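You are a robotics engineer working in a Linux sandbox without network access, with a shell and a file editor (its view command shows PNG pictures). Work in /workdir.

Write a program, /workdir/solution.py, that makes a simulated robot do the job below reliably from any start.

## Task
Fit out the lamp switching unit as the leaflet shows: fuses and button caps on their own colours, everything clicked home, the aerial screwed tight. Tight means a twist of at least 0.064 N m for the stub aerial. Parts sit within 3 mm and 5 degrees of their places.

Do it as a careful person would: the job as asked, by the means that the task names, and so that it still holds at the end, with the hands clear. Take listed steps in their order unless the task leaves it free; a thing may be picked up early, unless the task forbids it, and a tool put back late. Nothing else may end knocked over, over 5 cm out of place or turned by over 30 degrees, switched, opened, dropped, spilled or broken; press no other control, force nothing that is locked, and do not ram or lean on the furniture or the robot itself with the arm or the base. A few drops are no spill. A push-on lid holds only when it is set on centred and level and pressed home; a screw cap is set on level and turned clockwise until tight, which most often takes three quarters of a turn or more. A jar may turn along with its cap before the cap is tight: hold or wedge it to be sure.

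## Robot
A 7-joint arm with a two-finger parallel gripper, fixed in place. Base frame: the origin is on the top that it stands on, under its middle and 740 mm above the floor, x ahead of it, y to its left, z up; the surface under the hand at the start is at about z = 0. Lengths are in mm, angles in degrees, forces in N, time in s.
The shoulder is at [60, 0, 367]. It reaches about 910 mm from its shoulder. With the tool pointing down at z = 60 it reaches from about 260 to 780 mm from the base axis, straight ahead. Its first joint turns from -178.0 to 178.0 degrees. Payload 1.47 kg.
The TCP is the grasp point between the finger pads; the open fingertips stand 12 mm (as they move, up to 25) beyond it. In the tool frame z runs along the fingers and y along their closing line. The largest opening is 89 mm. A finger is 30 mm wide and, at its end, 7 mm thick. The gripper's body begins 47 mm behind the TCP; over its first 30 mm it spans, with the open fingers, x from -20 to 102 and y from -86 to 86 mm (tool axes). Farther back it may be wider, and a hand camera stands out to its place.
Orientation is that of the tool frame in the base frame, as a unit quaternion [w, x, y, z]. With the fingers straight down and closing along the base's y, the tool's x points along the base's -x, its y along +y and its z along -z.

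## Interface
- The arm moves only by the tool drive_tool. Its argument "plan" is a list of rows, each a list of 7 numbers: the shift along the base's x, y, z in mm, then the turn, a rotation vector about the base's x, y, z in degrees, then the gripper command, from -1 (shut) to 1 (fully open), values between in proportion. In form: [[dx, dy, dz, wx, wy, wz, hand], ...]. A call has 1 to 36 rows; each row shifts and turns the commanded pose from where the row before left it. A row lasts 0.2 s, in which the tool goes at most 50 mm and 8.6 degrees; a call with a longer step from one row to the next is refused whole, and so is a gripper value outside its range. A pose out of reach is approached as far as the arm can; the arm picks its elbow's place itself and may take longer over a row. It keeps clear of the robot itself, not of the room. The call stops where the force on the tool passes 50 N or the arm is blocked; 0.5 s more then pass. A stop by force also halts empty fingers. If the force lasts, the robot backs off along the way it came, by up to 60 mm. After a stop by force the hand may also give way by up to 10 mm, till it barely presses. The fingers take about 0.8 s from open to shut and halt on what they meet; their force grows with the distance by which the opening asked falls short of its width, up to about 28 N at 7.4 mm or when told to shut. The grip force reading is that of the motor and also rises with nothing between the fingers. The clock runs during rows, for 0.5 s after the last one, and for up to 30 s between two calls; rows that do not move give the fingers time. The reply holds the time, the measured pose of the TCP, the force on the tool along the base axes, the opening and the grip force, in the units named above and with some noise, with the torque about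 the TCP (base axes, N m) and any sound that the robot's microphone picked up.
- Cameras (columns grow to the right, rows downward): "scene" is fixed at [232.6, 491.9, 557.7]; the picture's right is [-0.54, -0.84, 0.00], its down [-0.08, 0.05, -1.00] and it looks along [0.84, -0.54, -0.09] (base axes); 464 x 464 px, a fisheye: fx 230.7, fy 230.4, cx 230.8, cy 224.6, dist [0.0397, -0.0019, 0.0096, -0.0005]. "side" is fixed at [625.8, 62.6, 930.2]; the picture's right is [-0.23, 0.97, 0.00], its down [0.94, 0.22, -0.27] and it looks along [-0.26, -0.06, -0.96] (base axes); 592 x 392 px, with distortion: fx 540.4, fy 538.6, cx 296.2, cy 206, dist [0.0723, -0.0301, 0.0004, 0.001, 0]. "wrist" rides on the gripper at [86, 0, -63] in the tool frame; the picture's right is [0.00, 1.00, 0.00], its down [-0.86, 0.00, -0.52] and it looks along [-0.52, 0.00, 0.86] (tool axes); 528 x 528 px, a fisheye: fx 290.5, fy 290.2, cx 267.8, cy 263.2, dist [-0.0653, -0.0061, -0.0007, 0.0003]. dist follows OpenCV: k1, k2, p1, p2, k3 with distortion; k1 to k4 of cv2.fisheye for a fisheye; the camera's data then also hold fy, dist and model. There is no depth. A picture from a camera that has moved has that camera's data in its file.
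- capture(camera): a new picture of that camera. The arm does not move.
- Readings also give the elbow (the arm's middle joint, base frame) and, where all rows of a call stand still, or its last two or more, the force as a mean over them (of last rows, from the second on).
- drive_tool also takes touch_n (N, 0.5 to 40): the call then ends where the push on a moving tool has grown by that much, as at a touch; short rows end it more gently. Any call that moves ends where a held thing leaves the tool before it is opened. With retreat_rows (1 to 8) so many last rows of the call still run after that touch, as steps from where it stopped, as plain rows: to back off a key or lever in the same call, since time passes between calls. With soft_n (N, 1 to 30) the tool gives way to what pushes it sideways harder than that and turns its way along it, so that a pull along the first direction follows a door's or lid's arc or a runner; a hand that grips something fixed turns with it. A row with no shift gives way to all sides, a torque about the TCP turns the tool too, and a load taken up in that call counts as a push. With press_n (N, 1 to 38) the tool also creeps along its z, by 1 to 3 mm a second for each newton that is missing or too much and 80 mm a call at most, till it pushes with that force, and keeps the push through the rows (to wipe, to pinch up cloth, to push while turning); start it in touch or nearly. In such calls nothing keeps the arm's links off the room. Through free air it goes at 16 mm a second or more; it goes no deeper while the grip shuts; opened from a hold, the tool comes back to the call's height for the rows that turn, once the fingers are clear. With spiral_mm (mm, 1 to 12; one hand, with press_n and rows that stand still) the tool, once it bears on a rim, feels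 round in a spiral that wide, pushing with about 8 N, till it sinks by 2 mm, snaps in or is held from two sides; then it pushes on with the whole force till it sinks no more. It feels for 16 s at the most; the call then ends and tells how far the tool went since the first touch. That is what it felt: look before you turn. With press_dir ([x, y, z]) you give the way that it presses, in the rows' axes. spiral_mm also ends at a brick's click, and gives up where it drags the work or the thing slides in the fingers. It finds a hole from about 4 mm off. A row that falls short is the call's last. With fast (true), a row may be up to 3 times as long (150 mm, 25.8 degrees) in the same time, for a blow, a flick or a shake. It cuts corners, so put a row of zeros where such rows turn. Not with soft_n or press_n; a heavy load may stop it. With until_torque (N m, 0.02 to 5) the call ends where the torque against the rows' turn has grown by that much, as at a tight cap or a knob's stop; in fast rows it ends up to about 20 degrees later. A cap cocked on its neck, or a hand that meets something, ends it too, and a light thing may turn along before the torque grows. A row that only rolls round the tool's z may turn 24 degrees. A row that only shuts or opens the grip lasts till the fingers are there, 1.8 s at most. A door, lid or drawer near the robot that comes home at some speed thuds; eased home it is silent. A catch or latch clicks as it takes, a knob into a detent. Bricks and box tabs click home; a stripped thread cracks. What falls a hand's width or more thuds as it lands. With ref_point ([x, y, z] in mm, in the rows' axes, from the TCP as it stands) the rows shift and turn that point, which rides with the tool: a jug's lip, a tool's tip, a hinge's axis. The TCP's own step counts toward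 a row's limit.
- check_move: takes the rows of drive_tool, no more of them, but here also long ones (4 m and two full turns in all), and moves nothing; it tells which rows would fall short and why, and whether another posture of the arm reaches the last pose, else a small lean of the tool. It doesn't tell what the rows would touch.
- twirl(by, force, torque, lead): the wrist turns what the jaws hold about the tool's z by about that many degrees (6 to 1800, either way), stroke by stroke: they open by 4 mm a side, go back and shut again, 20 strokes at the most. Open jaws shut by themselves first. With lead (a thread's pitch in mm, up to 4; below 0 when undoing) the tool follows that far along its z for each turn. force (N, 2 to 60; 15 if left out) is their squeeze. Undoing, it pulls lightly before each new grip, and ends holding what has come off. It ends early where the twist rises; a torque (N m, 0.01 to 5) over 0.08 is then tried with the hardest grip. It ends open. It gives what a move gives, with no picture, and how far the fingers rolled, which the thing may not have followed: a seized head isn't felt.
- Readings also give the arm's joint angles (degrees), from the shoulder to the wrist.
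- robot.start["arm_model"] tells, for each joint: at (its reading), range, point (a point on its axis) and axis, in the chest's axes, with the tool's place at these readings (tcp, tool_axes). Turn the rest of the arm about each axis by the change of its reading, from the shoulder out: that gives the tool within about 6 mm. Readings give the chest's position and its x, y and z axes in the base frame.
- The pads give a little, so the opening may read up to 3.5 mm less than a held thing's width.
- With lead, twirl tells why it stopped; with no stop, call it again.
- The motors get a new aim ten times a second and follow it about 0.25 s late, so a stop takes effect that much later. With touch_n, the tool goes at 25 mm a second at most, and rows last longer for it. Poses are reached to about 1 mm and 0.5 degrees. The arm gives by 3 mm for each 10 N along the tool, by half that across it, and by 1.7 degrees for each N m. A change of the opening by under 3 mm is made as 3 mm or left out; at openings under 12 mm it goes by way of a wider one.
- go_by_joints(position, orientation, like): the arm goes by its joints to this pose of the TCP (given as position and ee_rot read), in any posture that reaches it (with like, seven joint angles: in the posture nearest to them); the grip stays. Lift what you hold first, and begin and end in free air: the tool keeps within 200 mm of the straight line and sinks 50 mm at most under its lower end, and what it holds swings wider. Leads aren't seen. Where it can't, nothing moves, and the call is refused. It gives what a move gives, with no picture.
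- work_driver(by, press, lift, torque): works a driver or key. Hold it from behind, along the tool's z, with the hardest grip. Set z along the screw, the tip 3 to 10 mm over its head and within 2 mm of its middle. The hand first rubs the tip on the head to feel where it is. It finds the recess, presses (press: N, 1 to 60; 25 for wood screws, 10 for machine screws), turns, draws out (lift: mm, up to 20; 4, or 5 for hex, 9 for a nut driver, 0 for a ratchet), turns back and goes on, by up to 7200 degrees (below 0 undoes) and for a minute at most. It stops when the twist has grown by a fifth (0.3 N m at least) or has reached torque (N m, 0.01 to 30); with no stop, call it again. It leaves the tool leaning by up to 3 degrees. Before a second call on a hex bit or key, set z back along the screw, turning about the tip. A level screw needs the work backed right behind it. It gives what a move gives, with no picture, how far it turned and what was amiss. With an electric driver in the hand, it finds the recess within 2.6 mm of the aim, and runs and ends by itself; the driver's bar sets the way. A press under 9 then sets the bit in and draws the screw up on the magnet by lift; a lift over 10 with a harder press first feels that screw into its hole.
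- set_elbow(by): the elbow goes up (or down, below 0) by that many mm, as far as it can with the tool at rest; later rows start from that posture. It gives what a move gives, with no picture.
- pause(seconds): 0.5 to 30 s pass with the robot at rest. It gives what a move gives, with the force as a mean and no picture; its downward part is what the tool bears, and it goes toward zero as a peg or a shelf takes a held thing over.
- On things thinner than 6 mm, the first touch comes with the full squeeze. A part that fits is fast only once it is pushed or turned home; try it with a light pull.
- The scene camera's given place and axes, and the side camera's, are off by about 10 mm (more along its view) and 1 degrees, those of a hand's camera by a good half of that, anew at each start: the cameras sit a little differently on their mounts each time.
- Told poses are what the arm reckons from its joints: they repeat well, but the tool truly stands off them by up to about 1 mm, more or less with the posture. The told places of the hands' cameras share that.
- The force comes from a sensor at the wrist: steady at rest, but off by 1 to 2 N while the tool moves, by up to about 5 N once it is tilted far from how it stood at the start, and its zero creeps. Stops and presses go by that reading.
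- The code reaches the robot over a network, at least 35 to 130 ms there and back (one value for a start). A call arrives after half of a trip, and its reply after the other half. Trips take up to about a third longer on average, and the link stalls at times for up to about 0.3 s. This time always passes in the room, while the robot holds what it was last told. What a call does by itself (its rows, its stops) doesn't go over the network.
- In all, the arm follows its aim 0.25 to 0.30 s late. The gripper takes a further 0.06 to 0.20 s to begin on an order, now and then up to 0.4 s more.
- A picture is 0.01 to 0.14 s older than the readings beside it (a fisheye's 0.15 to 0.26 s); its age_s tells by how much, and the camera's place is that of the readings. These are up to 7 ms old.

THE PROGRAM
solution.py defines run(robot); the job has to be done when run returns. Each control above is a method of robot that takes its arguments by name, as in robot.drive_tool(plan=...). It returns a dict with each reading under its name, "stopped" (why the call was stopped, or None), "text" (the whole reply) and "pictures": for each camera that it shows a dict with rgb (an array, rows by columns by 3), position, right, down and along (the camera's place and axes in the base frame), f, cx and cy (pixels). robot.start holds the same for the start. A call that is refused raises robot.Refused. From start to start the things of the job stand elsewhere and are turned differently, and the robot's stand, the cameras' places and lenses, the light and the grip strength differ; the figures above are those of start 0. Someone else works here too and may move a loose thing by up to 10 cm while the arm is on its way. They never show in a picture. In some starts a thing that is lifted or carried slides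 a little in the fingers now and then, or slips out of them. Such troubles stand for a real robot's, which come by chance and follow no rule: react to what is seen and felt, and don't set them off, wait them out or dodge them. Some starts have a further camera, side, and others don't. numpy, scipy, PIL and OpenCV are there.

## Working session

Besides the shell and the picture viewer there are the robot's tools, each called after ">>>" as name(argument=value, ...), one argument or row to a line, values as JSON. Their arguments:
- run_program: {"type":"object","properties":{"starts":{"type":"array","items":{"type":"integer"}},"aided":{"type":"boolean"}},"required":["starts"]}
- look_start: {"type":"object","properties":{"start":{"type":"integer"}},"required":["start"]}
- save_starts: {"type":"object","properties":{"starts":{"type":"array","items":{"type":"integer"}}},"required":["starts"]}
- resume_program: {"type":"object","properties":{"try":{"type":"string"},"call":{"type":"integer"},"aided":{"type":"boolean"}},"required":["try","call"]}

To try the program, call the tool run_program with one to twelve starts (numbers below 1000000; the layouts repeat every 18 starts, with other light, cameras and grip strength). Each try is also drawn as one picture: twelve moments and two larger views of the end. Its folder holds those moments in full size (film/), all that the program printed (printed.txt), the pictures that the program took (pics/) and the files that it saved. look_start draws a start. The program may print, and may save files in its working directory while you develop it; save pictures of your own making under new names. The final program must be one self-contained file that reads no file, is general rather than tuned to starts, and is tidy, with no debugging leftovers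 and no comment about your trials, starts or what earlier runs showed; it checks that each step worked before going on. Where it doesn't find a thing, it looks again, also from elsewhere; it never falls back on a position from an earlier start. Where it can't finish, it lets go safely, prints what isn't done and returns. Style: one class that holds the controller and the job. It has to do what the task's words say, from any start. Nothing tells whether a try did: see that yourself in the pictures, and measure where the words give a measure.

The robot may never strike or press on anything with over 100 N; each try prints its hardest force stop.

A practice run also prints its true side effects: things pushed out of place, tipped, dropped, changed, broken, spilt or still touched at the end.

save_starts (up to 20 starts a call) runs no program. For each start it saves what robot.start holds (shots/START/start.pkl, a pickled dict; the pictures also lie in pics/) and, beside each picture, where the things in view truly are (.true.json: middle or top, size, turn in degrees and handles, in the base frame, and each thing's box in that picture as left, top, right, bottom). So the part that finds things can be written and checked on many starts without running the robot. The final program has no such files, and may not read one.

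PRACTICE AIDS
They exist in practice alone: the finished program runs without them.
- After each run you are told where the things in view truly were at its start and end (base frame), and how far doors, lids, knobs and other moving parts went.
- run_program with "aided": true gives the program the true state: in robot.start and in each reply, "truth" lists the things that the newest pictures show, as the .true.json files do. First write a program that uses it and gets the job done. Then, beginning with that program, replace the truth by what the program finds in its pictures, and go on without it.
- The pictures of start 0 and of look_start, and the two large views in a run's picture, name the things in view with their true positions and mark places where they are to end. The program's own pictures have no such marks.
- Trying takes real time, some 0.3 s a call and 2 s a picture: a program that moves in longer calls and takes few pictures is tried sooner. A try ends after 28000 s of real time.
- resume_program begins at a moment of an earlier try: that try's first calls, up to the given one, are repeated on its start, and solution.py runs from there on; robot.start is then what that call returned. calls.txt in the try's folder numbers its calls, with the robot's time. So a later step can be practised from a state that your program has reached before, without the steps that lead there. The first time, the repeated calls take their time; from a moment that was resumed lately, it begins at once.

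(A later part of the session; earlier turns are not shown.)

```bash
cd /workdir && ls && wc -l src/*.py
```

```text
__pycache__
data.py
fitlib.py
geo.py
kin.py
lib.py
m1.py
m2.py
m3.py
m4.py
pics
runs
shots
show.py
solution.py
src
start0
t1.py
t10.py
t2.py
t3.py
t4.py
t5.py
t6.py
t7.py
t8.py
t9.py
tmp
tools.py
x1.py
xlib.py
xlib2.py
  193 src/a_geom.py
  118 src/b_models.py
  181 src/c_edges.py
  254 src/d_find.py
  163 src/dev_arm.py
   39 src/dev_gather.py
  126 src/e_grips.py
  463 src/f_job.py
 1537 total
```

```bash
cd /workdir && cat src/a_geom.py src/b_models.py
```

```text
"""Fit out the lamp switching unit: fuses, button caps, relays, radio board, aerial.

All lengths are in mm, angles in degrees and poses are 4 x 4 matrices. Things are modelled as
sets of convex solids, which serve both to find them in the wrist camera's pictures and to keep
the arm clear of them.
"""
import itertools
from functools import lru_cache
from types import SimpleNamespace as Record

import cv2
import numpy as np
from scipy.spatial.transform import Rotation

X, Y, Z = np.eye(3)

# Per material: its usual colour; the ends of the stretch of chroma (red less green, blue less
# the two) that it covers from washed out to full; the scatter across it; its range of log light.
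LOOKS = dict(
    table=((80, 107, 141), (-0.066, 0.12), (-0.088, 0.158), 0.014, (-1.4, 0.5)),
    green=((35, 90, 55), (-0.07, 0), (-0.38, -0.025), 0.025, (-1.8, 0.4)),
    black=((24, 24, 28), (0, 0), (-0.025, 0.085), 0.028, (-4, -0.75)),
    socket=((24, 24, 28), (0, 0), (-0.025, 0.085), 0.35, (-4, -0.7)),
    finger=((28, 29, 33), (0, 0), (-0.025, 0.085), 0.028, (-4, -0.75)),
    blue=((35, 75, 185), (-0.075, 0.23), (-0.15, 0.52), 0.028, (-1.8, 0.6)),
    white=((205, 205, 210), (0, 0), (-0.022, 0.055), 0.018, (-0.15, 1.5)),
    orange=((200, 95, 40), (0.12, -0.115), (0.39, -0.39), 0.028, (-1.6, 0.6)),
    purple=((115, 55, 165), (0.045, 0.095), (0.2, 0.34), 0.025, (-1.8, 0.7)),
    red=((180, 35, 42), (0.11, -0.045), (0.68, -0.31), 0.025, (-1.8, 0.7)),
    yellow=((205, 180, 45), (0.02, -0.12), (0.078, -0.46), 0.02, (-1.2, 0.9)),
    brass=((160, 125, 45), (0.03, -0.1), (0.135, -0.43), 0.028, (-1.8, 0.7)),
    grey=((150, 150, 156), (0, 0), (-0.025, 0.055), 0.018, (-0.9, 1.5)),
    metal=((140, 140, 146), (0, 0), (-0.02, 0.05), 0.025, (-0.5, 1.5)),
    rack=((85, 85, 92), (0, 0), (-0.025, 0.06), 0.018, (-2.5, 0.6)))
MATERIALS = list(LOOKS) + ['other']
PALETTE = np.array([look[0] for look in LOOKS.values()] + [(0, 0, 0)], float)
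TABLE, FINGER, OTHER = map(MATERIALS.index, ('table', 'finger', 'other'))


# ---------------------------------------------------------------- poses

def spin(axis, degrees=1.0):
    return Rotation.from_rotvec(np.multiply(axis, degrees), degrees=True).as_matrix()


def turn_between(start, end):
    """Rotation vector, in the outer axes, that takes one pose's orientation to another's."""
    return Rotation.from_matrix(end[:3, :3] @ start[:3, :3].T).as_rotvec(degrees=True)


def pose(axes=np.eye(3), place=(0, 0, 0)):
    result = np.eye(4)
    result[:3, :3], result[:3, 3] = axes, place
    return result


def shifted(frame, shift):
    return pose(frame[:3, :3], frame[:3, 3] + shift)


def inverse(frame):
    return pose(frame[:3, :3].T, -frame[:3, :3].T @ frame[:3, 3])


def carry(frame, points):
    return np.asarray(points, float) @ np.swapaxes(frame[..., :3, :3], -1, -2) + (
        frame[:3, 3] if frame.ndim == 2 else frame[..., None, :3, 3])


def twist(six):
    return pose(spin(six[3:]), six[:3])


def length(vectors):
    return np.linalg.norm(vectors, axis=-1)


def unit_length(vectors):
    return vectors / (length(vectors)[..., None] + 1e-12)


def bearing(vector):
    return np.degrees(np.arctan2(vector[1], vector[0]))


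def toward(heading):
    return spin(Z, heading) @ X


def facing(heading, tilt):
    """Tool axes with the camera's side toward heading, raised by tilt from pointing down."""
    return spin(Z, heading) @ spin(Y, -tilt) @ np.diag([1.0, -1.0, -1.0])


# ---------------------------------------------------------------- convex solids

def prism(material, outline, low, high, at=(0, 0), taper=1.0):
    outline = np.asarray(outline, float)
    rings = [np.c_[outline * scale + at, np.full(len(outline), z)]
             for scale, z in ((1.0, low), (taper, high))]
    return material, np.vstack(rings)


def block(material, width, depth, low, high, at=(0, 0)):
    outline = np.array([[1, -1], [1, 1], [-1, 1], [-1, -1]]) * [width / 2, depth / 2]
    return prism(material, outline, low, high, at)


def span(material, xs, ys, zs):
    return block(material, np.ptp(xs), np.ptp(ys), min(zs), max(zs), (np.mean(xs), np.mean(ys)))


def drum(material, diameter, low, high, at=(0, 0), taper=1.0, sides=24):
    angles = np.arange(sides) * 2 * np.pi / sides
    return prism(material, np.c_[np.cos(angles), np.sin(angles)] * diameter / 2, low, high, at,
                 taper)


def moved(solid, frame):
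    return solid[0], carry(frame, solid[1])


def shape(solids, step=2.0):
    """Face planes, edges and evenly spread surface samples of a set of convex solids."""
    normals, centres, firsts, edges, samples = [], [], [], [], []
    for index, (_, corners) in enumerate(solids):
        n, first = len(corners) // 2, len(normals)
        firsts.append(first)
        faces = [corners[:n][::-1], corners[n:]]
        for i in range(n):
            j = (i + 1) % n
            faces.append(corners[[i, j, n + j, n + i]])
            edges += [(corners[i], corners[j], first, first + 2 + i, index),
                      (corners[n + i], corners[n + j], first + 1, first + 2 + i, index),
                      (corners[j], corners[n + j], first + 2 + i, first + 2 + j, index)]
        for face in faces:
            middle = face.mean(0)
            here, there = face - middle, np.roll(face, -1, 0) - middle
            areas = length(np.cross(here, there)) / 2
            normals.append(unit_length(np.cross(here, there).sum(0)))
            centres.append(middle)
            count = max(1, round(areas.sum() / step ** 2))
            order = np.arange(count) + 0.5
            sector = order / count * len(face)
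            k, part = sector.astype(int), (sector % 1)[:, None]
            reach = np.sqrt((order * 0.618034 + 0.19) % 1)[:, None] * (count > 1)
            points = middle + reach * (here[k] * (1 - part) + there[k] * part)
            samples += [(p, normals[-1], areas.sum() / count, index) for p in points]
    form = Record(solids=solids, materials=np.array([MATERIALS.index(s[0]) for s in solids]),
                  normals=np.array(normals), centres=np.array(centres), firsts=firsts,
                  levels=np.sum(np.multiply(normals, centres), 1),
                  faces=[slice(a, b) for a, b in zip(firsts, firsts[1:] + [None])],
                  corners=np.vstack([s[1] for s in solids]),
                  edges=[np.array(column) for column in zip(*edges)])
    samples = [np.array(column) for column in zip(*samples)]
    bare = distance(form, samples[0] + 0.02 * samples[1]) > 0
    form.points, form.outward, form.areas, form.owner = (column[bare] for column in samples)
    return form


def distance(form, points):
    """Distance of points from a shape; below zero inside, and a little short off its edges."""
    heights = points @ form.normals.T - form.levels
    return np.maximum.reduceat(heights, form.firsts, axis=-1).min(-1)


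def outline_points(solids, step):
    """Points along all edges of the solids, and a coarser scatter over their faces."""
    form = shape(solids, 1.5 * step)
    along = [np.linspace(a, b, int(length(b - a) / step) + 2) for a, b in zip(*form.edges[:2])]
    return np.unique(np.round(np.vstack(along + [form.points]), 1), axis=0)


def cast(scene, origin, rays):
    """Range and material of the first solid that each ray meets among the scene's things."""
    ranges = np.full(len(rays), np.inf)
    materials = np.full(len(rays), TABLE)
    for thing in scene:
        form, eye = thing.form, carry(inverse(thing.frame), origin)
        local = rays @ thing.frame[:3, :3]
        gaps = form.levels - form.normals @ eye
        for (material, corners), faces in zip(form.solids, form.faces):
            sights = unit_length(corners - eye)
            ahead = unit_length(sights.sum(0))
            cone = (sights @ ahead).min()
            near = np.flatnonzero(local @ ahead >= (cone if cone > 0 else -1))
            slopes = form.normals[faces] @ local[near].T
            crossings = gaps[faces, None] / np.where(slopes == 0, 1e-12, slopes)
            enter = np.where(slopes < 0, crossings, 0).max(0)
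            leave = np.where(slopes >= 0, crossings, ranges[near]).min(0)
            hit = (enter > 0) & (enter < np.minimum(leave, ranges[near]))
            ranges[near[hit]], materials[near[hit]] = enter[hit], MATERIALS.index(material)
    return ranges, materials


# ---------------------------------------------------------------- what things look like

FUSE_COLOURS = ('purple', 'red', 'yellow')
CAP_COLOURS = ('blue', 'white', 'orange')
COLUMNS = (-82.0, -24.0, 34.0)
FUSE_ROW, CAP_ROW, RELAY_ROW = -9.0, -45.0, 32.0
RADIO_AT, JACK_AT = (88.0, -25.0), (88.0, 45.0)
BOARD = 8.0

# Per kind of part: the height of its underside when home and as it first meets its socket; how
# much of it the fingers leave free; how far the hand leans where it was picked up lying; how deep
# it has to be to stand by itself; the hardest push that it is given while held.
FITS = dict(fuse=Record(home=7.6, mouth=17.5, free=16.0, lean=31, stands=4.5, push=17),
            cap=Record(home=14.5, mouth=20.0, free=4.0, lean=33, stands=2.0, push=16),
            relay=Record(home=7.8, mouth=15.3, free=22.5, lean=37, stands=3.0, push=20),
            radio=Record(home=8.0, mouth=13.3, free=3.5, lean=33, stands=2.5, push=22),
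            aerial=Record(home=14.4, mouth=21.5, free=15.5, lean=37, stands=2.8, push=7))
ROUND = ('cap', 'aerial')


@lru_cache(maxsize=None)
def part_shape(kind, colour):
    """A part upright as it is fitted, the origin in the middle of its underside."""
    if kind == 'fuse':
        solids = [block(colour, 19, 5.1, 6.8, 19.5)]
        solids += [block('metal', 5.1, 0.8, 0, 6.8, (side * 4.7, 0)) for side in (-1, 1)]
    elif kind == 'cap':
        solids = [drum(colour, 20, 0, 13, sides=32)]
    elif kind == 'relay':
        solids = [block('black', 28, 21, 0, 8.5), block('blue', 28, 21, 8.5, 35)]
    elif kind == 'radio':
        solids = [block('black', 19.5, 31.5, 0, 7), block('red', 24, 40, 7, 8.6),
                  block('metal', 15.4, 16, 8.6, 12, (0, 6.5)),
                  block('black', 7.3, 7.3, 8.6, 9.6, (0, -10.4))]
    elif kind == 'rack':
        solids = [block('rack', 150, 26, 0, 3)]
        solids += [block('rack', 24.7, 10.7, 3, 13, (x, 0)) for x in (-46, 0, 46)]
    else:
        solids = [drum('brass', 14, 0, 9), drum('black', 12.8, 9, 25, taper=0.96),
                  drum('black', 12.3, 25, 52, taper=0.65), drum('black', 8, 52, 54, taper=0.7)]
    return shape(solids, dict(relay=3, radio=2.5, rack=4).get(kind, 1.8))


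@lru_cache(maxsize=None)
def unit_shape(pads=('other',) * 3, discs=('other',) * 3, fitted=()):
    """The unit, its x axis toward the radio's end, with any printed colours and fitted parts."""
    solids = [block('green', 234, 150, 0, BOARD)]
    for side in (-1, 1):
        solids += [block('grey', 243, 2.5, 0, 13.2, (0, side * 78.25)),
                   block('grey', 2.5, 159, 0, 13.2, (side * 120.25, 0)),
                   block('other', 238, 2, 0, BOARD, (0, side * 76)),
                   block('other', 2, 154, 0, BOARD, (side * 118, 0)),
                   block('other', 18, 27, 0, 3, (side * 131, 0))]
    for x, pad, disc in zip(COLUMNS, pads, discs):
        solids += [block(pad, 36, 16.1, BOARD, BOARD + 0.4, (x, FUSE_ROW)),
                   drum(disc, 29.8, BOARD, BOARD + 0.4, (x, CAP_ROW), sides=32),
                   block('socket', 24.7, 10.4, BOARD, 17.5, (x, FUSE_ROW)),
                   block('socket', 33.3, 26.1, BOARD, 15.2, (x, RELAY_ROW)),
                   block('socket', 13.2, 13.2, BOARD, 14.3, (x, CAP_ROW)),
                   drum('other', 7, 14.3, 20, (x, CAP_ROW), sides=8),
                   block('other', 22, 10, BOARD, 20, (x, 65.5)),
                   block('other', 50, 9, BOARD, BOARD + 0.1, (x, -67.5))]
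    solids += [block('socket', 24.8, 36.5, BOARD, 13.3, RADIO_AT),
               drum('other', 10, BOARD, 11, JACK_AT, sides=6),
               drum('brass', 6.2, 11, 19.5, JACK_AT, sides=12)]
    for kind, colour, place in fitted:
        solids += [moved(solid, pose(place=place)) for solid in part_shape(kind, colour).solids]
    return shape(solids, 6.0)


def fingertip(gap):
    """How far the fingertips stand beyond the TCP at an opening."""
    return np.sqrt(55 ** 2 - (gap / 2 - 9) ** 2) - 30.04


def finger_solids(gap):
    solids = []
    for side in (-1, 1):
        for material, half, corner, ys, (front, back) in (
                ('finger', 15, 2, (0, 2), (1.2, 32)), ('finger', 16, 2.3, (2, 7), (0.2, 32)),
                ('finger', 8, 0.1, (7, 13.8), (11, 40)), ('other', 15, 0.1, (0, 22), (32, 60)),
                ('other', 11, 0.1, (0, 43), (48, 85))):
            tip, root = fingertip(gap) - front, fingertip(gap) - back
            profile = [(half, root), (half, tip - corner), (half - corner, tip),
                       (corner - half, tip), (-half, tip - corner), (-half, root)]
            solids.append(moved(prism(material, profile, *sorted(side * (gap / 2 + np.array(ys)))),
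                                pose(spin(X, 90))))
    return solids


BODY_SOLIDS = [span('other', (-32, 33), (-56, 56), (-150, -45)),
               span('other', (-61, -32), (-28, 28), (-125, -81)),
               span('other', (33, 80), (-18, 18), (-150, -85)),
               moved(block('other', 24, 32, -33, 0),
                     pose(spin(Y, -31.2), (86, 0, -70)))]
STAND = shape([span('other', (-135, 138), (-130, 220), (58, 100)),
               span('other', (-135, 110), (-110, 200), (0, 58)),
               drum('other', 220, 100, 150, sides=12),
               drum('other', 150, 100, 430, (60, 0), sides=12)], 100)
LEAFLET, LEAFLET_FACE = (
    shape([moved(prism(material, profile, -half, half), pose(np.array([Y, Z, X]).T))], 30)
    for material, profile, half in (('other', [(-100, 0), (102, 0), (54, 273)], 215),
                                    ('white', [(-94, 2), (-93, 2), (56, 266)], 210)))


@lru_cache(maxsize=None)
def hand_points(gap):
    """Surface points of the fingers and of the rest of the hand, in the tool's frame."""
    solids = finger_solids(gap)
    return (outline_points([s for s in solids if s[0] == 'finger'], 4),
            outline_points([s for s in solids if s[0] == 'other'] + BODY_SOLIDS, 14))


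@lru_cache(maxsize=None)
def hand_shape(gap):
    return shape(finger_solids(gap) + BODY_SOLIDS[:1], 40)
```

```bash
cd /workdir && cat src/c_edges.py src/d_find.py
```

```text
# ---------------------------------------------------------------- the fisheye on the wrist

def camera_pose(picture):
    axes = np.array([picture['right'], picture['down'], picture['along']], float).T
    return pose(Rotation.from_matrix(axes).as_matrix(), picture['position'])


def make_view(picture, tool, gap, mount):
    """A picture with its lens, the pose of the hand and the corrected pose of the camera."""
    angles = np.linspace(0, 1.3, 600)
    told = camera_pose(picture)
    return Record(rgb=np.asarray(picture['rgb'], np.float32), told=told, camera=told @ mount,
                  focal=np.array([picture['f'], picture['fy']]), angles=angles,
                  centre=np.array([picture['cx'], picture['cy']]),
                  lens=np.append(np.asarray(picture['dist'])[::-1], 1),
                  hand=Record(form=hand_shape(round(gap, 1)), frame=tool))


def bent(view, angles):
    return angles * np.polyval(view.lens, angles * angles)


def project(view, points):
    local = (points - view.camera[:3, 3]) @ view.camera[:3, :3]
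    radius = np.hypot(local[..., 0], local[..., 1]) + 1e-9
    angles = np.minimum(np.arctan2(radius, local[..., 2]), view.angles[-1])
    return local[..., :2] * (bent(view, angles) / radius)[..., None] * view.focal + view.centre


def rays_through(view, pixels):
    flat = (pixels - view.centre) / view.focal
    angles = np.interp(length(flat), bent(view, view.angles), view.angles)[..., None]
    local = np.concatenate([unit_length(flat) * np.sin(angles), np.cos(angles)], -1)
    return local @ view.camera[:3, :3].T


def on_plane(view, pixels, height):
    rays, eye = rays_through(view, pixels), view.camera[:3, 3]
    return eye + rays * (height - eye[2]) / np.minimum(rays[..., 2:], -1e-3)


def in_frame(view, pixels, border=0):
    size = np.array(view.rgb.shape[1::-1])
    return (((pixels >= border) & (pixels <= size - 1 - border)).all(-1)
            & (length(pixels - view.centre) < 0.52 * size[0] - border))


# ---------------------------------------------------------------- fitting outlines

def outline(view, thing, scene):
    """Points on a thing's visible edges, their normals in the picture and their contrast."""
    form, frame, eye = thing.form, thing.frame, view.camera[:3, 3]
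    starts, ends, left, right, owner = form.edges
    front = form.normals @ carry(inverse(frame), eye) > form.levels
    shade = 0.5 + 0.5 * (form.normals @ frame[2, :3]).clip(0)
    crease = front[left] & front[right] & (abs(shade[left] - shade[right]) > 0.3)
    chosen = np.flatnonzero(((front[left] != front[right]) | crease)
                            & (form.materials[owner] != OTHER))
    starts, ends = carry(frame, starts), carry(frame, ends)
    spans = length(project(view, starts[chosen]) - project(view, ends[chosen]))
    counts = np.clip(np.round(spans / 2.5), 1, 30).astype(int)
    edge, spans = np.repeat(chosen, counts), np.repeat(spans, counts)
    share = np.concatenate([(np.arange(n) + 0.5) / n for n in counts])
    runs, crease, own = (ends - starts)[edge], crease[edge], form.materials[owner[edge]]
    inner, outer = np.where(front[left], [left, right], [right, left])[:, edge]
    points = starts[edge] + share[:, None] * runs
    sights, ranges, pixels = unit_length(points - eye), length(points - eye), project(view, points)

    outward = unit_length(np.cross(sights, runs))
    widths = [((points - carry(frame, form.centres[face])) * outward).sum(1) / ranges * view.focal[0]
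              for face in (inner, outer)]
    outward *= np.sign(widths[0])[:, None]
    probes = np.vstack([sights + outward * step / view.focal[0] for step in (-2, -0.3, 0.3, 2.2)])
    met, seen = (column.reshape(4, -1) for column in cast(scene, eye, probes))
    contrast = (PALETTE[seen[2]] * np.where(crease, shade[outer], 0.8)[:, None]
                - PALETTE[own] * shade[inner, None]) @ (np.eye(3) - 0.2)
    good = ((seen[0] == own) & (seen[1] == own) & (seen[2] == seen[3]) & (seen[2] != OTHER)
            & (met[1:3].min(0) > ranges - 4) & (length(contrast) > 18)
            & ((seen[2] == own) == crease) & (~crease | (np.abs(widths).min(0) > 1.5))
            & ((spans < 12) | (abs(share - 0.5) < 0.5 - 2 / spans.clip(1)))
            & (spans > 0.5) & in_frame(view, pixels, 6))
    normals = unit_length(project(view, points + 1e-3 * runs) - pixels)[:, ::-1] * [1, -1]
    normals *= np.sign((normals * (project(view, points + outward / 10) - pixels)).sum(1))[:, None]
    return Record(points=points[good], pixels=pixels[good], normals=normals[good],
                  contrast=unit_length(contrast[good]), owner=owner[edge][good])


def edge_offsets(view, line, reach):
    """How far, in pixels, the picture's edges lie outside an outline, and how plain they are."""
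    steps = np.arange(-reach - 4, reach + 4.01, 0.25)
    places = line.pixels[:, None] + steps[:, None] * line.normals[:, None]
    along = line.normals[:, None, ::-1] * [1, -1]
    profile = np.mean([cv2.remap(view.rgb, (places + side * along).astype(np.float32), None,
                                 cv2.INTER_LINEAR) for side in (-1, 0, 1)], 0) / 255
    rise = ((profile[:, 8:] - profile[:, :-8]) @ (np.eye(3) - 0.2) * line.contrast[:, None]).sum(2)
    liking = np.exp(-0.5 * (steps[4:-4] / (1.2 * reach)) ** 2) * (abs(steps[4:-4]) <= reach)
    best, rows = (rise * liking).argmax(1) + 4, np.arange(len(rise))
    light = profile[rows[:, None], best[:, None] + np.arange(-9, 10)] ** 2.2
    inner, outer = light[:, :2].mean(1), light[:, -2:].mean(1)
    mixed = ((light.mean(1) - inner) * (outer - inner)).sum(1) / (length(outer - inner) ** 2 + 1e-9)
    fine = (0.5 - mixed) * 19 / 4
    return steps[best] + fine.clip(-2, 2), np.clip(rise[rows, best - 4] / 0.08, 0, 1) * (abs(fine) < 1.3)


def edge_terms(view, thing, scene, reach):
    """An outline with its offsets and their change, per mm, as its points move in the room."""
    line = outline(view, thing, scene)
    line.offsets, line.weights = (edge_offsets(view, line, reach) if len(line.points)
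                                  else np.zeros((2, 0)))
    line.slopes = np.stack([((project(view, line.points + 0.01 * axis) - line.pixels)
                             * line.normals).sum(1) / 0.01 for axis in np.eye(3)], 1)
    return line


def levers(line, frame):
    """Change of the offsets with a shift and turn of the outline along a frame's own axes."""
    turns = np.radians(np.cross(line.points - frame[:3, 3], line.slopes))
    return np.hstack([line.slopes @ frame[:3, :3], turns @ frame[:3, :3]])


def joined(lines):
    return (np.concatenate([line.offsets for line in lines]),
            np.concatenate([line.weights for line in lines]))


def robust_step(slopes, offsets, weights, drift, spread, reach):
    """The step that best meets the offsets, stray ones aside, and the spread of the unknowns."""
    step = np.zeros(len(spread))
    for _ in range(8):
        misses = (offsets - slopes @ step) / max(0.3, reach / 5)
        trust = weights / (1 + misses ** 2) / (0.6 * max(1, reach / 3)) ** 2
        normal = slopes.T @ (slopes * trust[:, None]) + np.diag(1 / np.square(spread))
        step = np.linalg.solve(normal, slopes.T @ (trust * offsets) - drift / np.square(spread))
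    return step


def refine(views, thing, others, spread, reaches, axes=np.eye(3)):
    """Fit a thing's frame to its outlines; gives the share of them that the pictures bear out.

    spread limits the three shifts and three turns along the given axes, about the thing's middle.
    """
    drift, support = np.zeros(6), 0.0
    for reach in reaches:
        lines = [edge_terms(view, thing, [thing, view.hand] + others, reach) for view in views]
        offsets, weights = joined(lines)
        if len(offsets) < 8:
            return 0.0
        pivot = pose(axes, middle_of(thing))
        slopes = np.vstack([levers(line, pivot) for line in lines])
        step = robust_step(slopes, offsets, weights, drift, spread, reach)
        thing.frame, drift = pivot @ twist(step) @ inverse(pivot) @ thing.frame, drift + step
        support = np.mean(weights * (abs(offsets - slopes @ step) < 1))
    return support


def middle_of(thing):
    corners = thing.form.corners
    return carry(thing.frame, (corners.min(0) + corners.max(0)) / 2)


def calibrate(views, unit, mount, reaches):
    """Fit the camera's mount together with the unit, allowing for the arm's small errors."""
    spread = np.concatenate([[6, 6, 6, 0.7, 0.7, 0.7], [20, 20, 0.5, 0.1, 0.1, 10]]
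                            + [[0.4, 0.4, 0.4, 0.06, 0.06, 0.06]] * len(views))
    drift = np.zeros(len(spread))
    for reach in reaches:
        lines = [edge_terms(view, unit, [unit, view.hand], reach) for view in views]
        slopes = []
        for index, (view, line) in enumerate(zip(views, lines)):
            rows = np.zeros((len(line.points), len(views) + 2, 6))
            rows[:, 0], rows[:, 1] = -levers(line, view.camera), levers(line, unit.frame)
            rows[:, index + 2] = levers(line, view.hand.frame)
            slopes.append(rows.reshape(-1, len(spread)))
        step = robust_step(np.vstack(slopes), *joined(lines), drift, spread, reach)
        mount, unit.frame = mount @ twist(step[:6]), unit.frame @ twist(step[6:12])
        drift[:12] += step[:12]
        for view in views:
            view.camera = view.told @ mount
    return mount


# ---------------------------------------------------------------- finding things by colour

KINDS = ([('fuse', colour) for colour in FUSE_COLOURS] + [('cap', colour) for colour in CAP_COLOURS]
         + [('relay', 'blue'), ('radio', 'red'), ('aerial', 'brass'), ('rack', 'rack')])
RESTS = dict(fuse=[spin(X, 90), spin(Y, 90), spin(X, 180)],
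             cap=[np.eye(3), spin(X, 90), spin(X, 180)],
             relay=[spin(X, 90), np.eye(3), spin(Y, 90), spin(X, 180)],
             radio=[np.eye(3), spin(X, 180), spin(Y, 75), spin(Y, -75)],
             aerial=[spin(X, 94), np.eye(3)], rack=[np.eye(3)])


def chroma_of(rgb):
    total = rgb.sum(-1) + 15
    return ((rgb[..., 0] - rgb[..., 1]) / total,
            (rgb[..., 2] - (rgb[..., 0] + rgb[..., 1]) / 2) / total, total)


def colour_balance(pictures):
    """Gains that give the bench top, the commonest bluish colour in view, its usual hue."""
    rgb = np.vstack([cv2.blur(np.asarray(p, np.float32), (3, 3))[::3, ::3].reshape(-1, 3)
                     for p in pictures])
    chroma, usual = np.stack(chroma_of(rgb)[:2], 1), chroma_of(PALETTE[TABLE])[:2]
    cells, index, counts = np.unique(np.round(chroma / 0.015), axis=0, return_inverse=True,
                                     return_counts=True)
    peak = np.argmax(counts * np.exp(-0.5 * (length(cells * 0.015 - usual) / 0.05) ** 2))
    near = length(chroma - chroma[index.ravel() == peak].mean(0)) < 0.025
    gains = PALETTE[TABLE] / np.median(rgb[near], 0)
    return (gains / gains.mean()).astype(np.float32)


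def read_colours(view, balance):
    """Balance a view and work out how well each pixel suits each material."""
    view.rgb *= balance
    red, blue, total = chroma_of(cv2.GaussianBlur(view.rgb, (0, 0), 0.7))
    misses = []
    for _, (a, b), (c, d), scatter, _ in LOOKS.values():
        share = (((red - a) * (c - a) + (blue - b) * (d - b)) / ((c - a) ** 2 + (d - b) ** 2)).clip(0, 1)
        misses.append(((red - a - share * (c - a)) ** 2 + (blue - b - share * (d - b)) ** 2)
                      / scatter ** 2)
    bench = total[misses[TABLE] < 2]
    level = float(np.median(bench)) if len(bench) > 3000 else 343.0
    view.rgb *= 343 / level
    light = np.log(total / level)
    view.suits = np.array([np.exp(-0.5 * (miss + ((light - light.clip(*look[4])) / 0.2) ** 2))
                           for miss, look in zip(misses, LOOKS.values())], np.float16)
    height, width = total.shape
    view.grid = np.dstack(np.meshgrid(np.arange(width), np.arange(height))).astype(float)
    view.floor = np.asarray(view.suits[TABLE], np.float32)


def forget(view, hiding):
    """Start explaining a view afresh, knowing only what hides the bench."""
    view.rays = rays_through(view, view.grid[::2, ::2].reshape(-1, 2) + 0.5)
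    view.open = in_frame(view, view.grid, 2)
    view.open[int(view.centre[1] + 0.53 * view.focal[1]):] = False
    view.ground = view.floor.copy()
    explain(view, [view.hand, Record(form=STAND, frame=np.eye(4))] + hiding)


def explain(view, things):
    """Take the pixels that known things account for out of the search for new ones."""
    seen = cast(things, view.camera[:3, 3], view.rays)[1].reshape(view.grid[::2, ::2, 0].shape)
    for material in set(np.unique(seen)) - {TABLE}:
        covered = cv2.resize(cv2.dilate((seen == material).astype(np.uint8), np.ones((3, 3))),
                             view.open.shape[::-1], interpolation=cv2.INTER_NEAREST) > 0
        if material in (FINGER, OTHER):
            view.open &= ~covered
        else:
            view.ground[covered] = np.maximum(view.ground[covered], view.suits[material][covered])


def pixels_of(view, points):
    """Row and column of the pixels that show the points, and whether the view is open there."""
    pixels = project(view, points)
    columns, rows = np.moveaxis(np.round(pixels).astype(int), -1, 0)
    where = rows.clip(0, view.open.shape[0] - 1), columns.clip(0, view.open.shape[1] - 1)
    return where, view.open[where] & in_frame(view, pixels)


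def likeness(views, form, frames, thinning=1):
    """For each frame: the pixels' net vote for the shape lying so, their count, the share seen."""
    keep = np.flatnonzero(form.materials[form.owner] != OTHER)[::thinning]
    points, materials = carry(frames, form.points[keep]), form.materials[form.owner[keep]]
    outward = form.outward[keep] @ frames[:, :3, :3].swapaxes(1, 2)
    votes, count, whole = np.zeros((3, len(frames)))
    for view in views:
        sights = view.camera[:3, 3] - points
        sizes = ((outward * sights).sum(-1).clip(0) / length(sights) ** 3
                 * form.areas[keep] * thinning * view.focal.prod())
        where, shown = pixels_of(view, points)
        odds = view.suits[(materials,) + where] - np.maximum(view.ground[where], 0.25)
        votes += (sizes * shown * odds).sum(1)
        count += (sizes * shown).sum(1)
        whole += sizes.sum(1)
    return votes, count + 1e-6, count / (whole + 1e-6)


def climb(score, frame, pivot, spread, rounds=4, axes=np.eye(3)):
    """Improve a frame by trying ever smaller shifts and turns along the given axes."""
    random = np.random.default_rng(0)
    for scale in 0.55 ** np.arange(rounds):
        steps = random.normal(size=(50, 6)) * spread * scale
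        steps[0] = 0
        about = pose(axes, carry(frame, pivot))
        moves = np.tile(np.eye(4), (len(steps), 1, 1))
        moves[:, :3, :3], moves[:, :3, 3] = spin(steps[:, 3:]), steps[:, :3]
        frames = about @ moves @ inverse(about) @ frame
        scores = score(frames)
        frame = frames[scores.argmax()]
    return scores.max(), frame


def blobs(view, colour, least, most):
    """Pixels at the middles of unexplained patches of a colour, within a range of sizes in mm2."""
    mask = (view.suits[MATERIALS.index(colour)] - view.ground > 0.35) & view.open
    _, _, stats, middles = cv2.connectedComponentsWithStats(mask.astype(np.uint8))
    places, eye = on_plane(view, middles[1:], 5), view.camera[:3, 3]
    areas = stats[1:, 4] * length(places - eye) ** 2 / view.focal.prod()
    return middles[1:][(areas > least) & (areas < most) & (stats[1:, 4] > 7)
                       & (length(places - eye) < 800) & (length(places) < 1000)]


def surround(views, place, radius):
    """The share of a ring round a place that is bench top or otherwise accounted for."""
    ring = place + radius * spin(Z * np.arange(0, 360, 10)[:, None])[:, :, 0]
    looks = [(view,) + pixels_of(view, ring) for view in views]
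    return (sum(((view.ground[where] > 0.25) & shown).sum() for view, where, shown in looks)
            / max(8 * len(views), sum(shown.sum() for _, _, shown in looks)))


def views_of(views, place, most=3):
    showing = [view for view in views if pixels_of(view, place)[1]]
    return sorted(showing, key=lambda view: length(view.camera[:3, 3] - place))[:most]


def resting(form, axes, support=0.0):
    """The frame of a shape that lies turned so on a level support, its origin over zero."""
    return pose(axes, Z * (support - (form.corners @ axes[2]).min()))


def lay(views, pixel, kind, colour, supports):
    """The best way for a part to lie so that its colour shows at a pixel of the first view."""
    form = part_shape(kind, colour)
    own = form.materials[form.owner] == MATERIALS.index(colour)
    heart = np.average(form.points[own], 0, form.areas[own])
    yaws = pose_stack(spin(Z * np.arange(0, 360, 15)[:, None]))
    found = []
    for (rank, axes), support in itertools.product(enumerate(RESTS[kind]), supports):
        frames = yaws @ resting(form, axes, support)
        hearts = carry(frames, heart[None])[:, 0]
        frames[:, :3, 3] += on_plane(views[0], pixel, hearts[0, 2]) - hearts
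        first = frames[likeness(views, form, frames, 2)[0].argmax()]
        votes, frame = climb(lambda tried: likeness(views, form, tried, 2)[0], first, heart,
                             [2.5, 2.5, 0, 0, 0, 7], 3)
        found.append((votes - 0.08 * abs(votes) * (rank > 0), frame))
    votes, frame = max(found, key=lambda entry: entry[0])
    return Record(kind=kind, colour=colour, form=form, frame=frame, votes=votes, views=views)


def pose_stack(axes):
    frames = np.tile(np.eye(4), (len(axes), 1, 1))
    frames[:, :3, :3] = axes
    return frames


def find_parts(views, kinds, supports, wanted=lambda place: True):
    """Parts in unexplained patches; where readings compete for a patch, the best one gets it."""
    guesses = []
    for kind, colour in kinds:
        sizes, radius = ((500, 6000), 90) if kind == 'rack' else ((20, 1800), 42)
        seeds = [(view, pixel, on_plane(view, pixel, 7)) for view in views
                 for pixel in blobs(view, colour, *sizes)]
        done = []
        for view, pixel, place in sorted(seeds, key=lambda s: length(s[0].camera[:3, 3] - s[2])):
            if any(length(place - other) < 18 for other in done) or not wanted(place):
                continue
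            showing = [view] + [other for other in views_of(views, place) if other is not view][:2]
            if surround(showing, place, radius) > 0.6:
                done.append(place)
                guesses.append(lay(showing, pixel, kind, colour, supports(place)))
    found = []
    for guess in sorted(guesses, key=lambda guess: -guess.votes):
        votes, count, _ = likeness(guess.views, guess.form, guess.frame[None])
        guess.match = votes[0] / count[0]
        if guess.match > 0.15 and votes[0] > max(10, 0.5 * guess.votes):
            found.append(guess)
            for view in views:
                explain(view, [guess])
    return found


def find_unit(views, form):
    """The frame at which the unit best suits the large green patches, and how well."""
    yaws = pose_stack(spin(Z * np.arange(0, 360, 12)[:, None]))
    shifts = [(x, y, 0) for x in range(-60, 61, 20) for y in range(-60, 61, 20)]
    places = [on_plane(view, pixel, BOARD) for view in views
              for pixel in blobs(view, 'green', 4000, 50000)]
    best, done = (0.0, None), []
    for place in places:
        if any(length(place - other) < 50 for other in done):
            continue
        done.append(place)
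        showing = views_of(views, place)
        frames = np.vstack([pose(place=place * [1, 1, 0] + shift) @ yaws for shift in shifts])
        for first in frames[np.argsort(-likeness(showing, form, frames, 13)[0])[:3]]:
            for axes in (np.eye(3), spin(Z, 180)):
                _, frame = climb(lambda tried: likeness(showing, form, tried, 3)[0],
                                 first @ pose(axes), 0 * Z, [8, 8, 0, 0, 0, 4])
                votes, count, seen = likeness(showing, form, frame[None])
                match = votes[0] / count[0] * min(1, seen[0] / 0.5)
                best = max(best, (match, frame), key=lambda entry: entry[0])
    return best


def find_leaflet(views):
    """The frame at which the leaflet's white margin best shows against its surroundings."""
    foot, top = np.array([0, -94, 2.0]), np.array([0, 56, 266.0])
    slope = unit_length(top - foot)
    margin = [(foot + X * x, slope) for x in np.linspace(-195, 195, 14)]
    margin += [(foot + X * x + slope * up, -np.sign(x) * X)
               for x in (-210, 210) for up in np.linspace(10, 250, 9)]
    probes = np.array([[point + inward * step for point, inward in margin] for step in (6, -12)])
    paper = [cv2.blur(view.suits[MATERIALS.index('grey')].astype(np.float32), (3, 3))
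             for view in views]

    def score(frames):
        total, parts = 0, np.repeat(np.eye(3), [14, 9, 9], 0)
        for view, white in zip(views, paper):
            (inner, shown), (outer, also) = (pixels_of(view, carry(frames, p)) for p in probes)
            facing_eye = ((view.camera[:3, 3] - frames[:, :3, 3] - frames[:, :3, :3] @ foot)
                          * (frames[:, :3, :3] @ np.cross(X, slope))).sum(1) > 20
            votes = white[inner] * (0.3 + view.floor[outer]) - 2 * view.floor[inner] - 0.3
            total = total + (votes * shown * also * facing_eye[:, None]) @ parts
        return total.sum(1) + 2 * total.min(1)

    frames = []
    for view in views:
        bench = cv2.morphologyEx((view.floor > 0.3).astype(np.uint8), cv2.MORPH_OPEN, np.ones((5, 5)))
        for contour in cv2.findContours(bench, cv2.RETR_LIST, cv2.CHAIN_APPROX_NONE)[0]:
            if len(contour) > 150:
                rim = on_plane(view, contour[::5, 0].astype(float), 0)
                for place, run in zip(rim, np.roll(rim, 4, 0) - np.roll(rim, -4, 0)):
                    frames += [pose(spin(Z, bearing(side * run)), place) @ pose(place=-foot)
                               for side in (-1, 1) if 200 < length(place) < 1100]
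    if not frames:
        return 0.0, None
    firsts = np.array(frames)[np.argsort(-score(np.array(frames)))[:6]]
    votes, frame = max((climb(score, first, foot, [12, 12, 0, 0, 0, 3], 5) for first in firsts),
                       key=lambda entry: entry[0])
    face = Record(form=LEAFLET_FACE, frame=frame)
    refine(views, face, [], [10, 10, 0.01, 0.01, 0.01, 3], (10, 6, 3))
    return votes, face.frame
```

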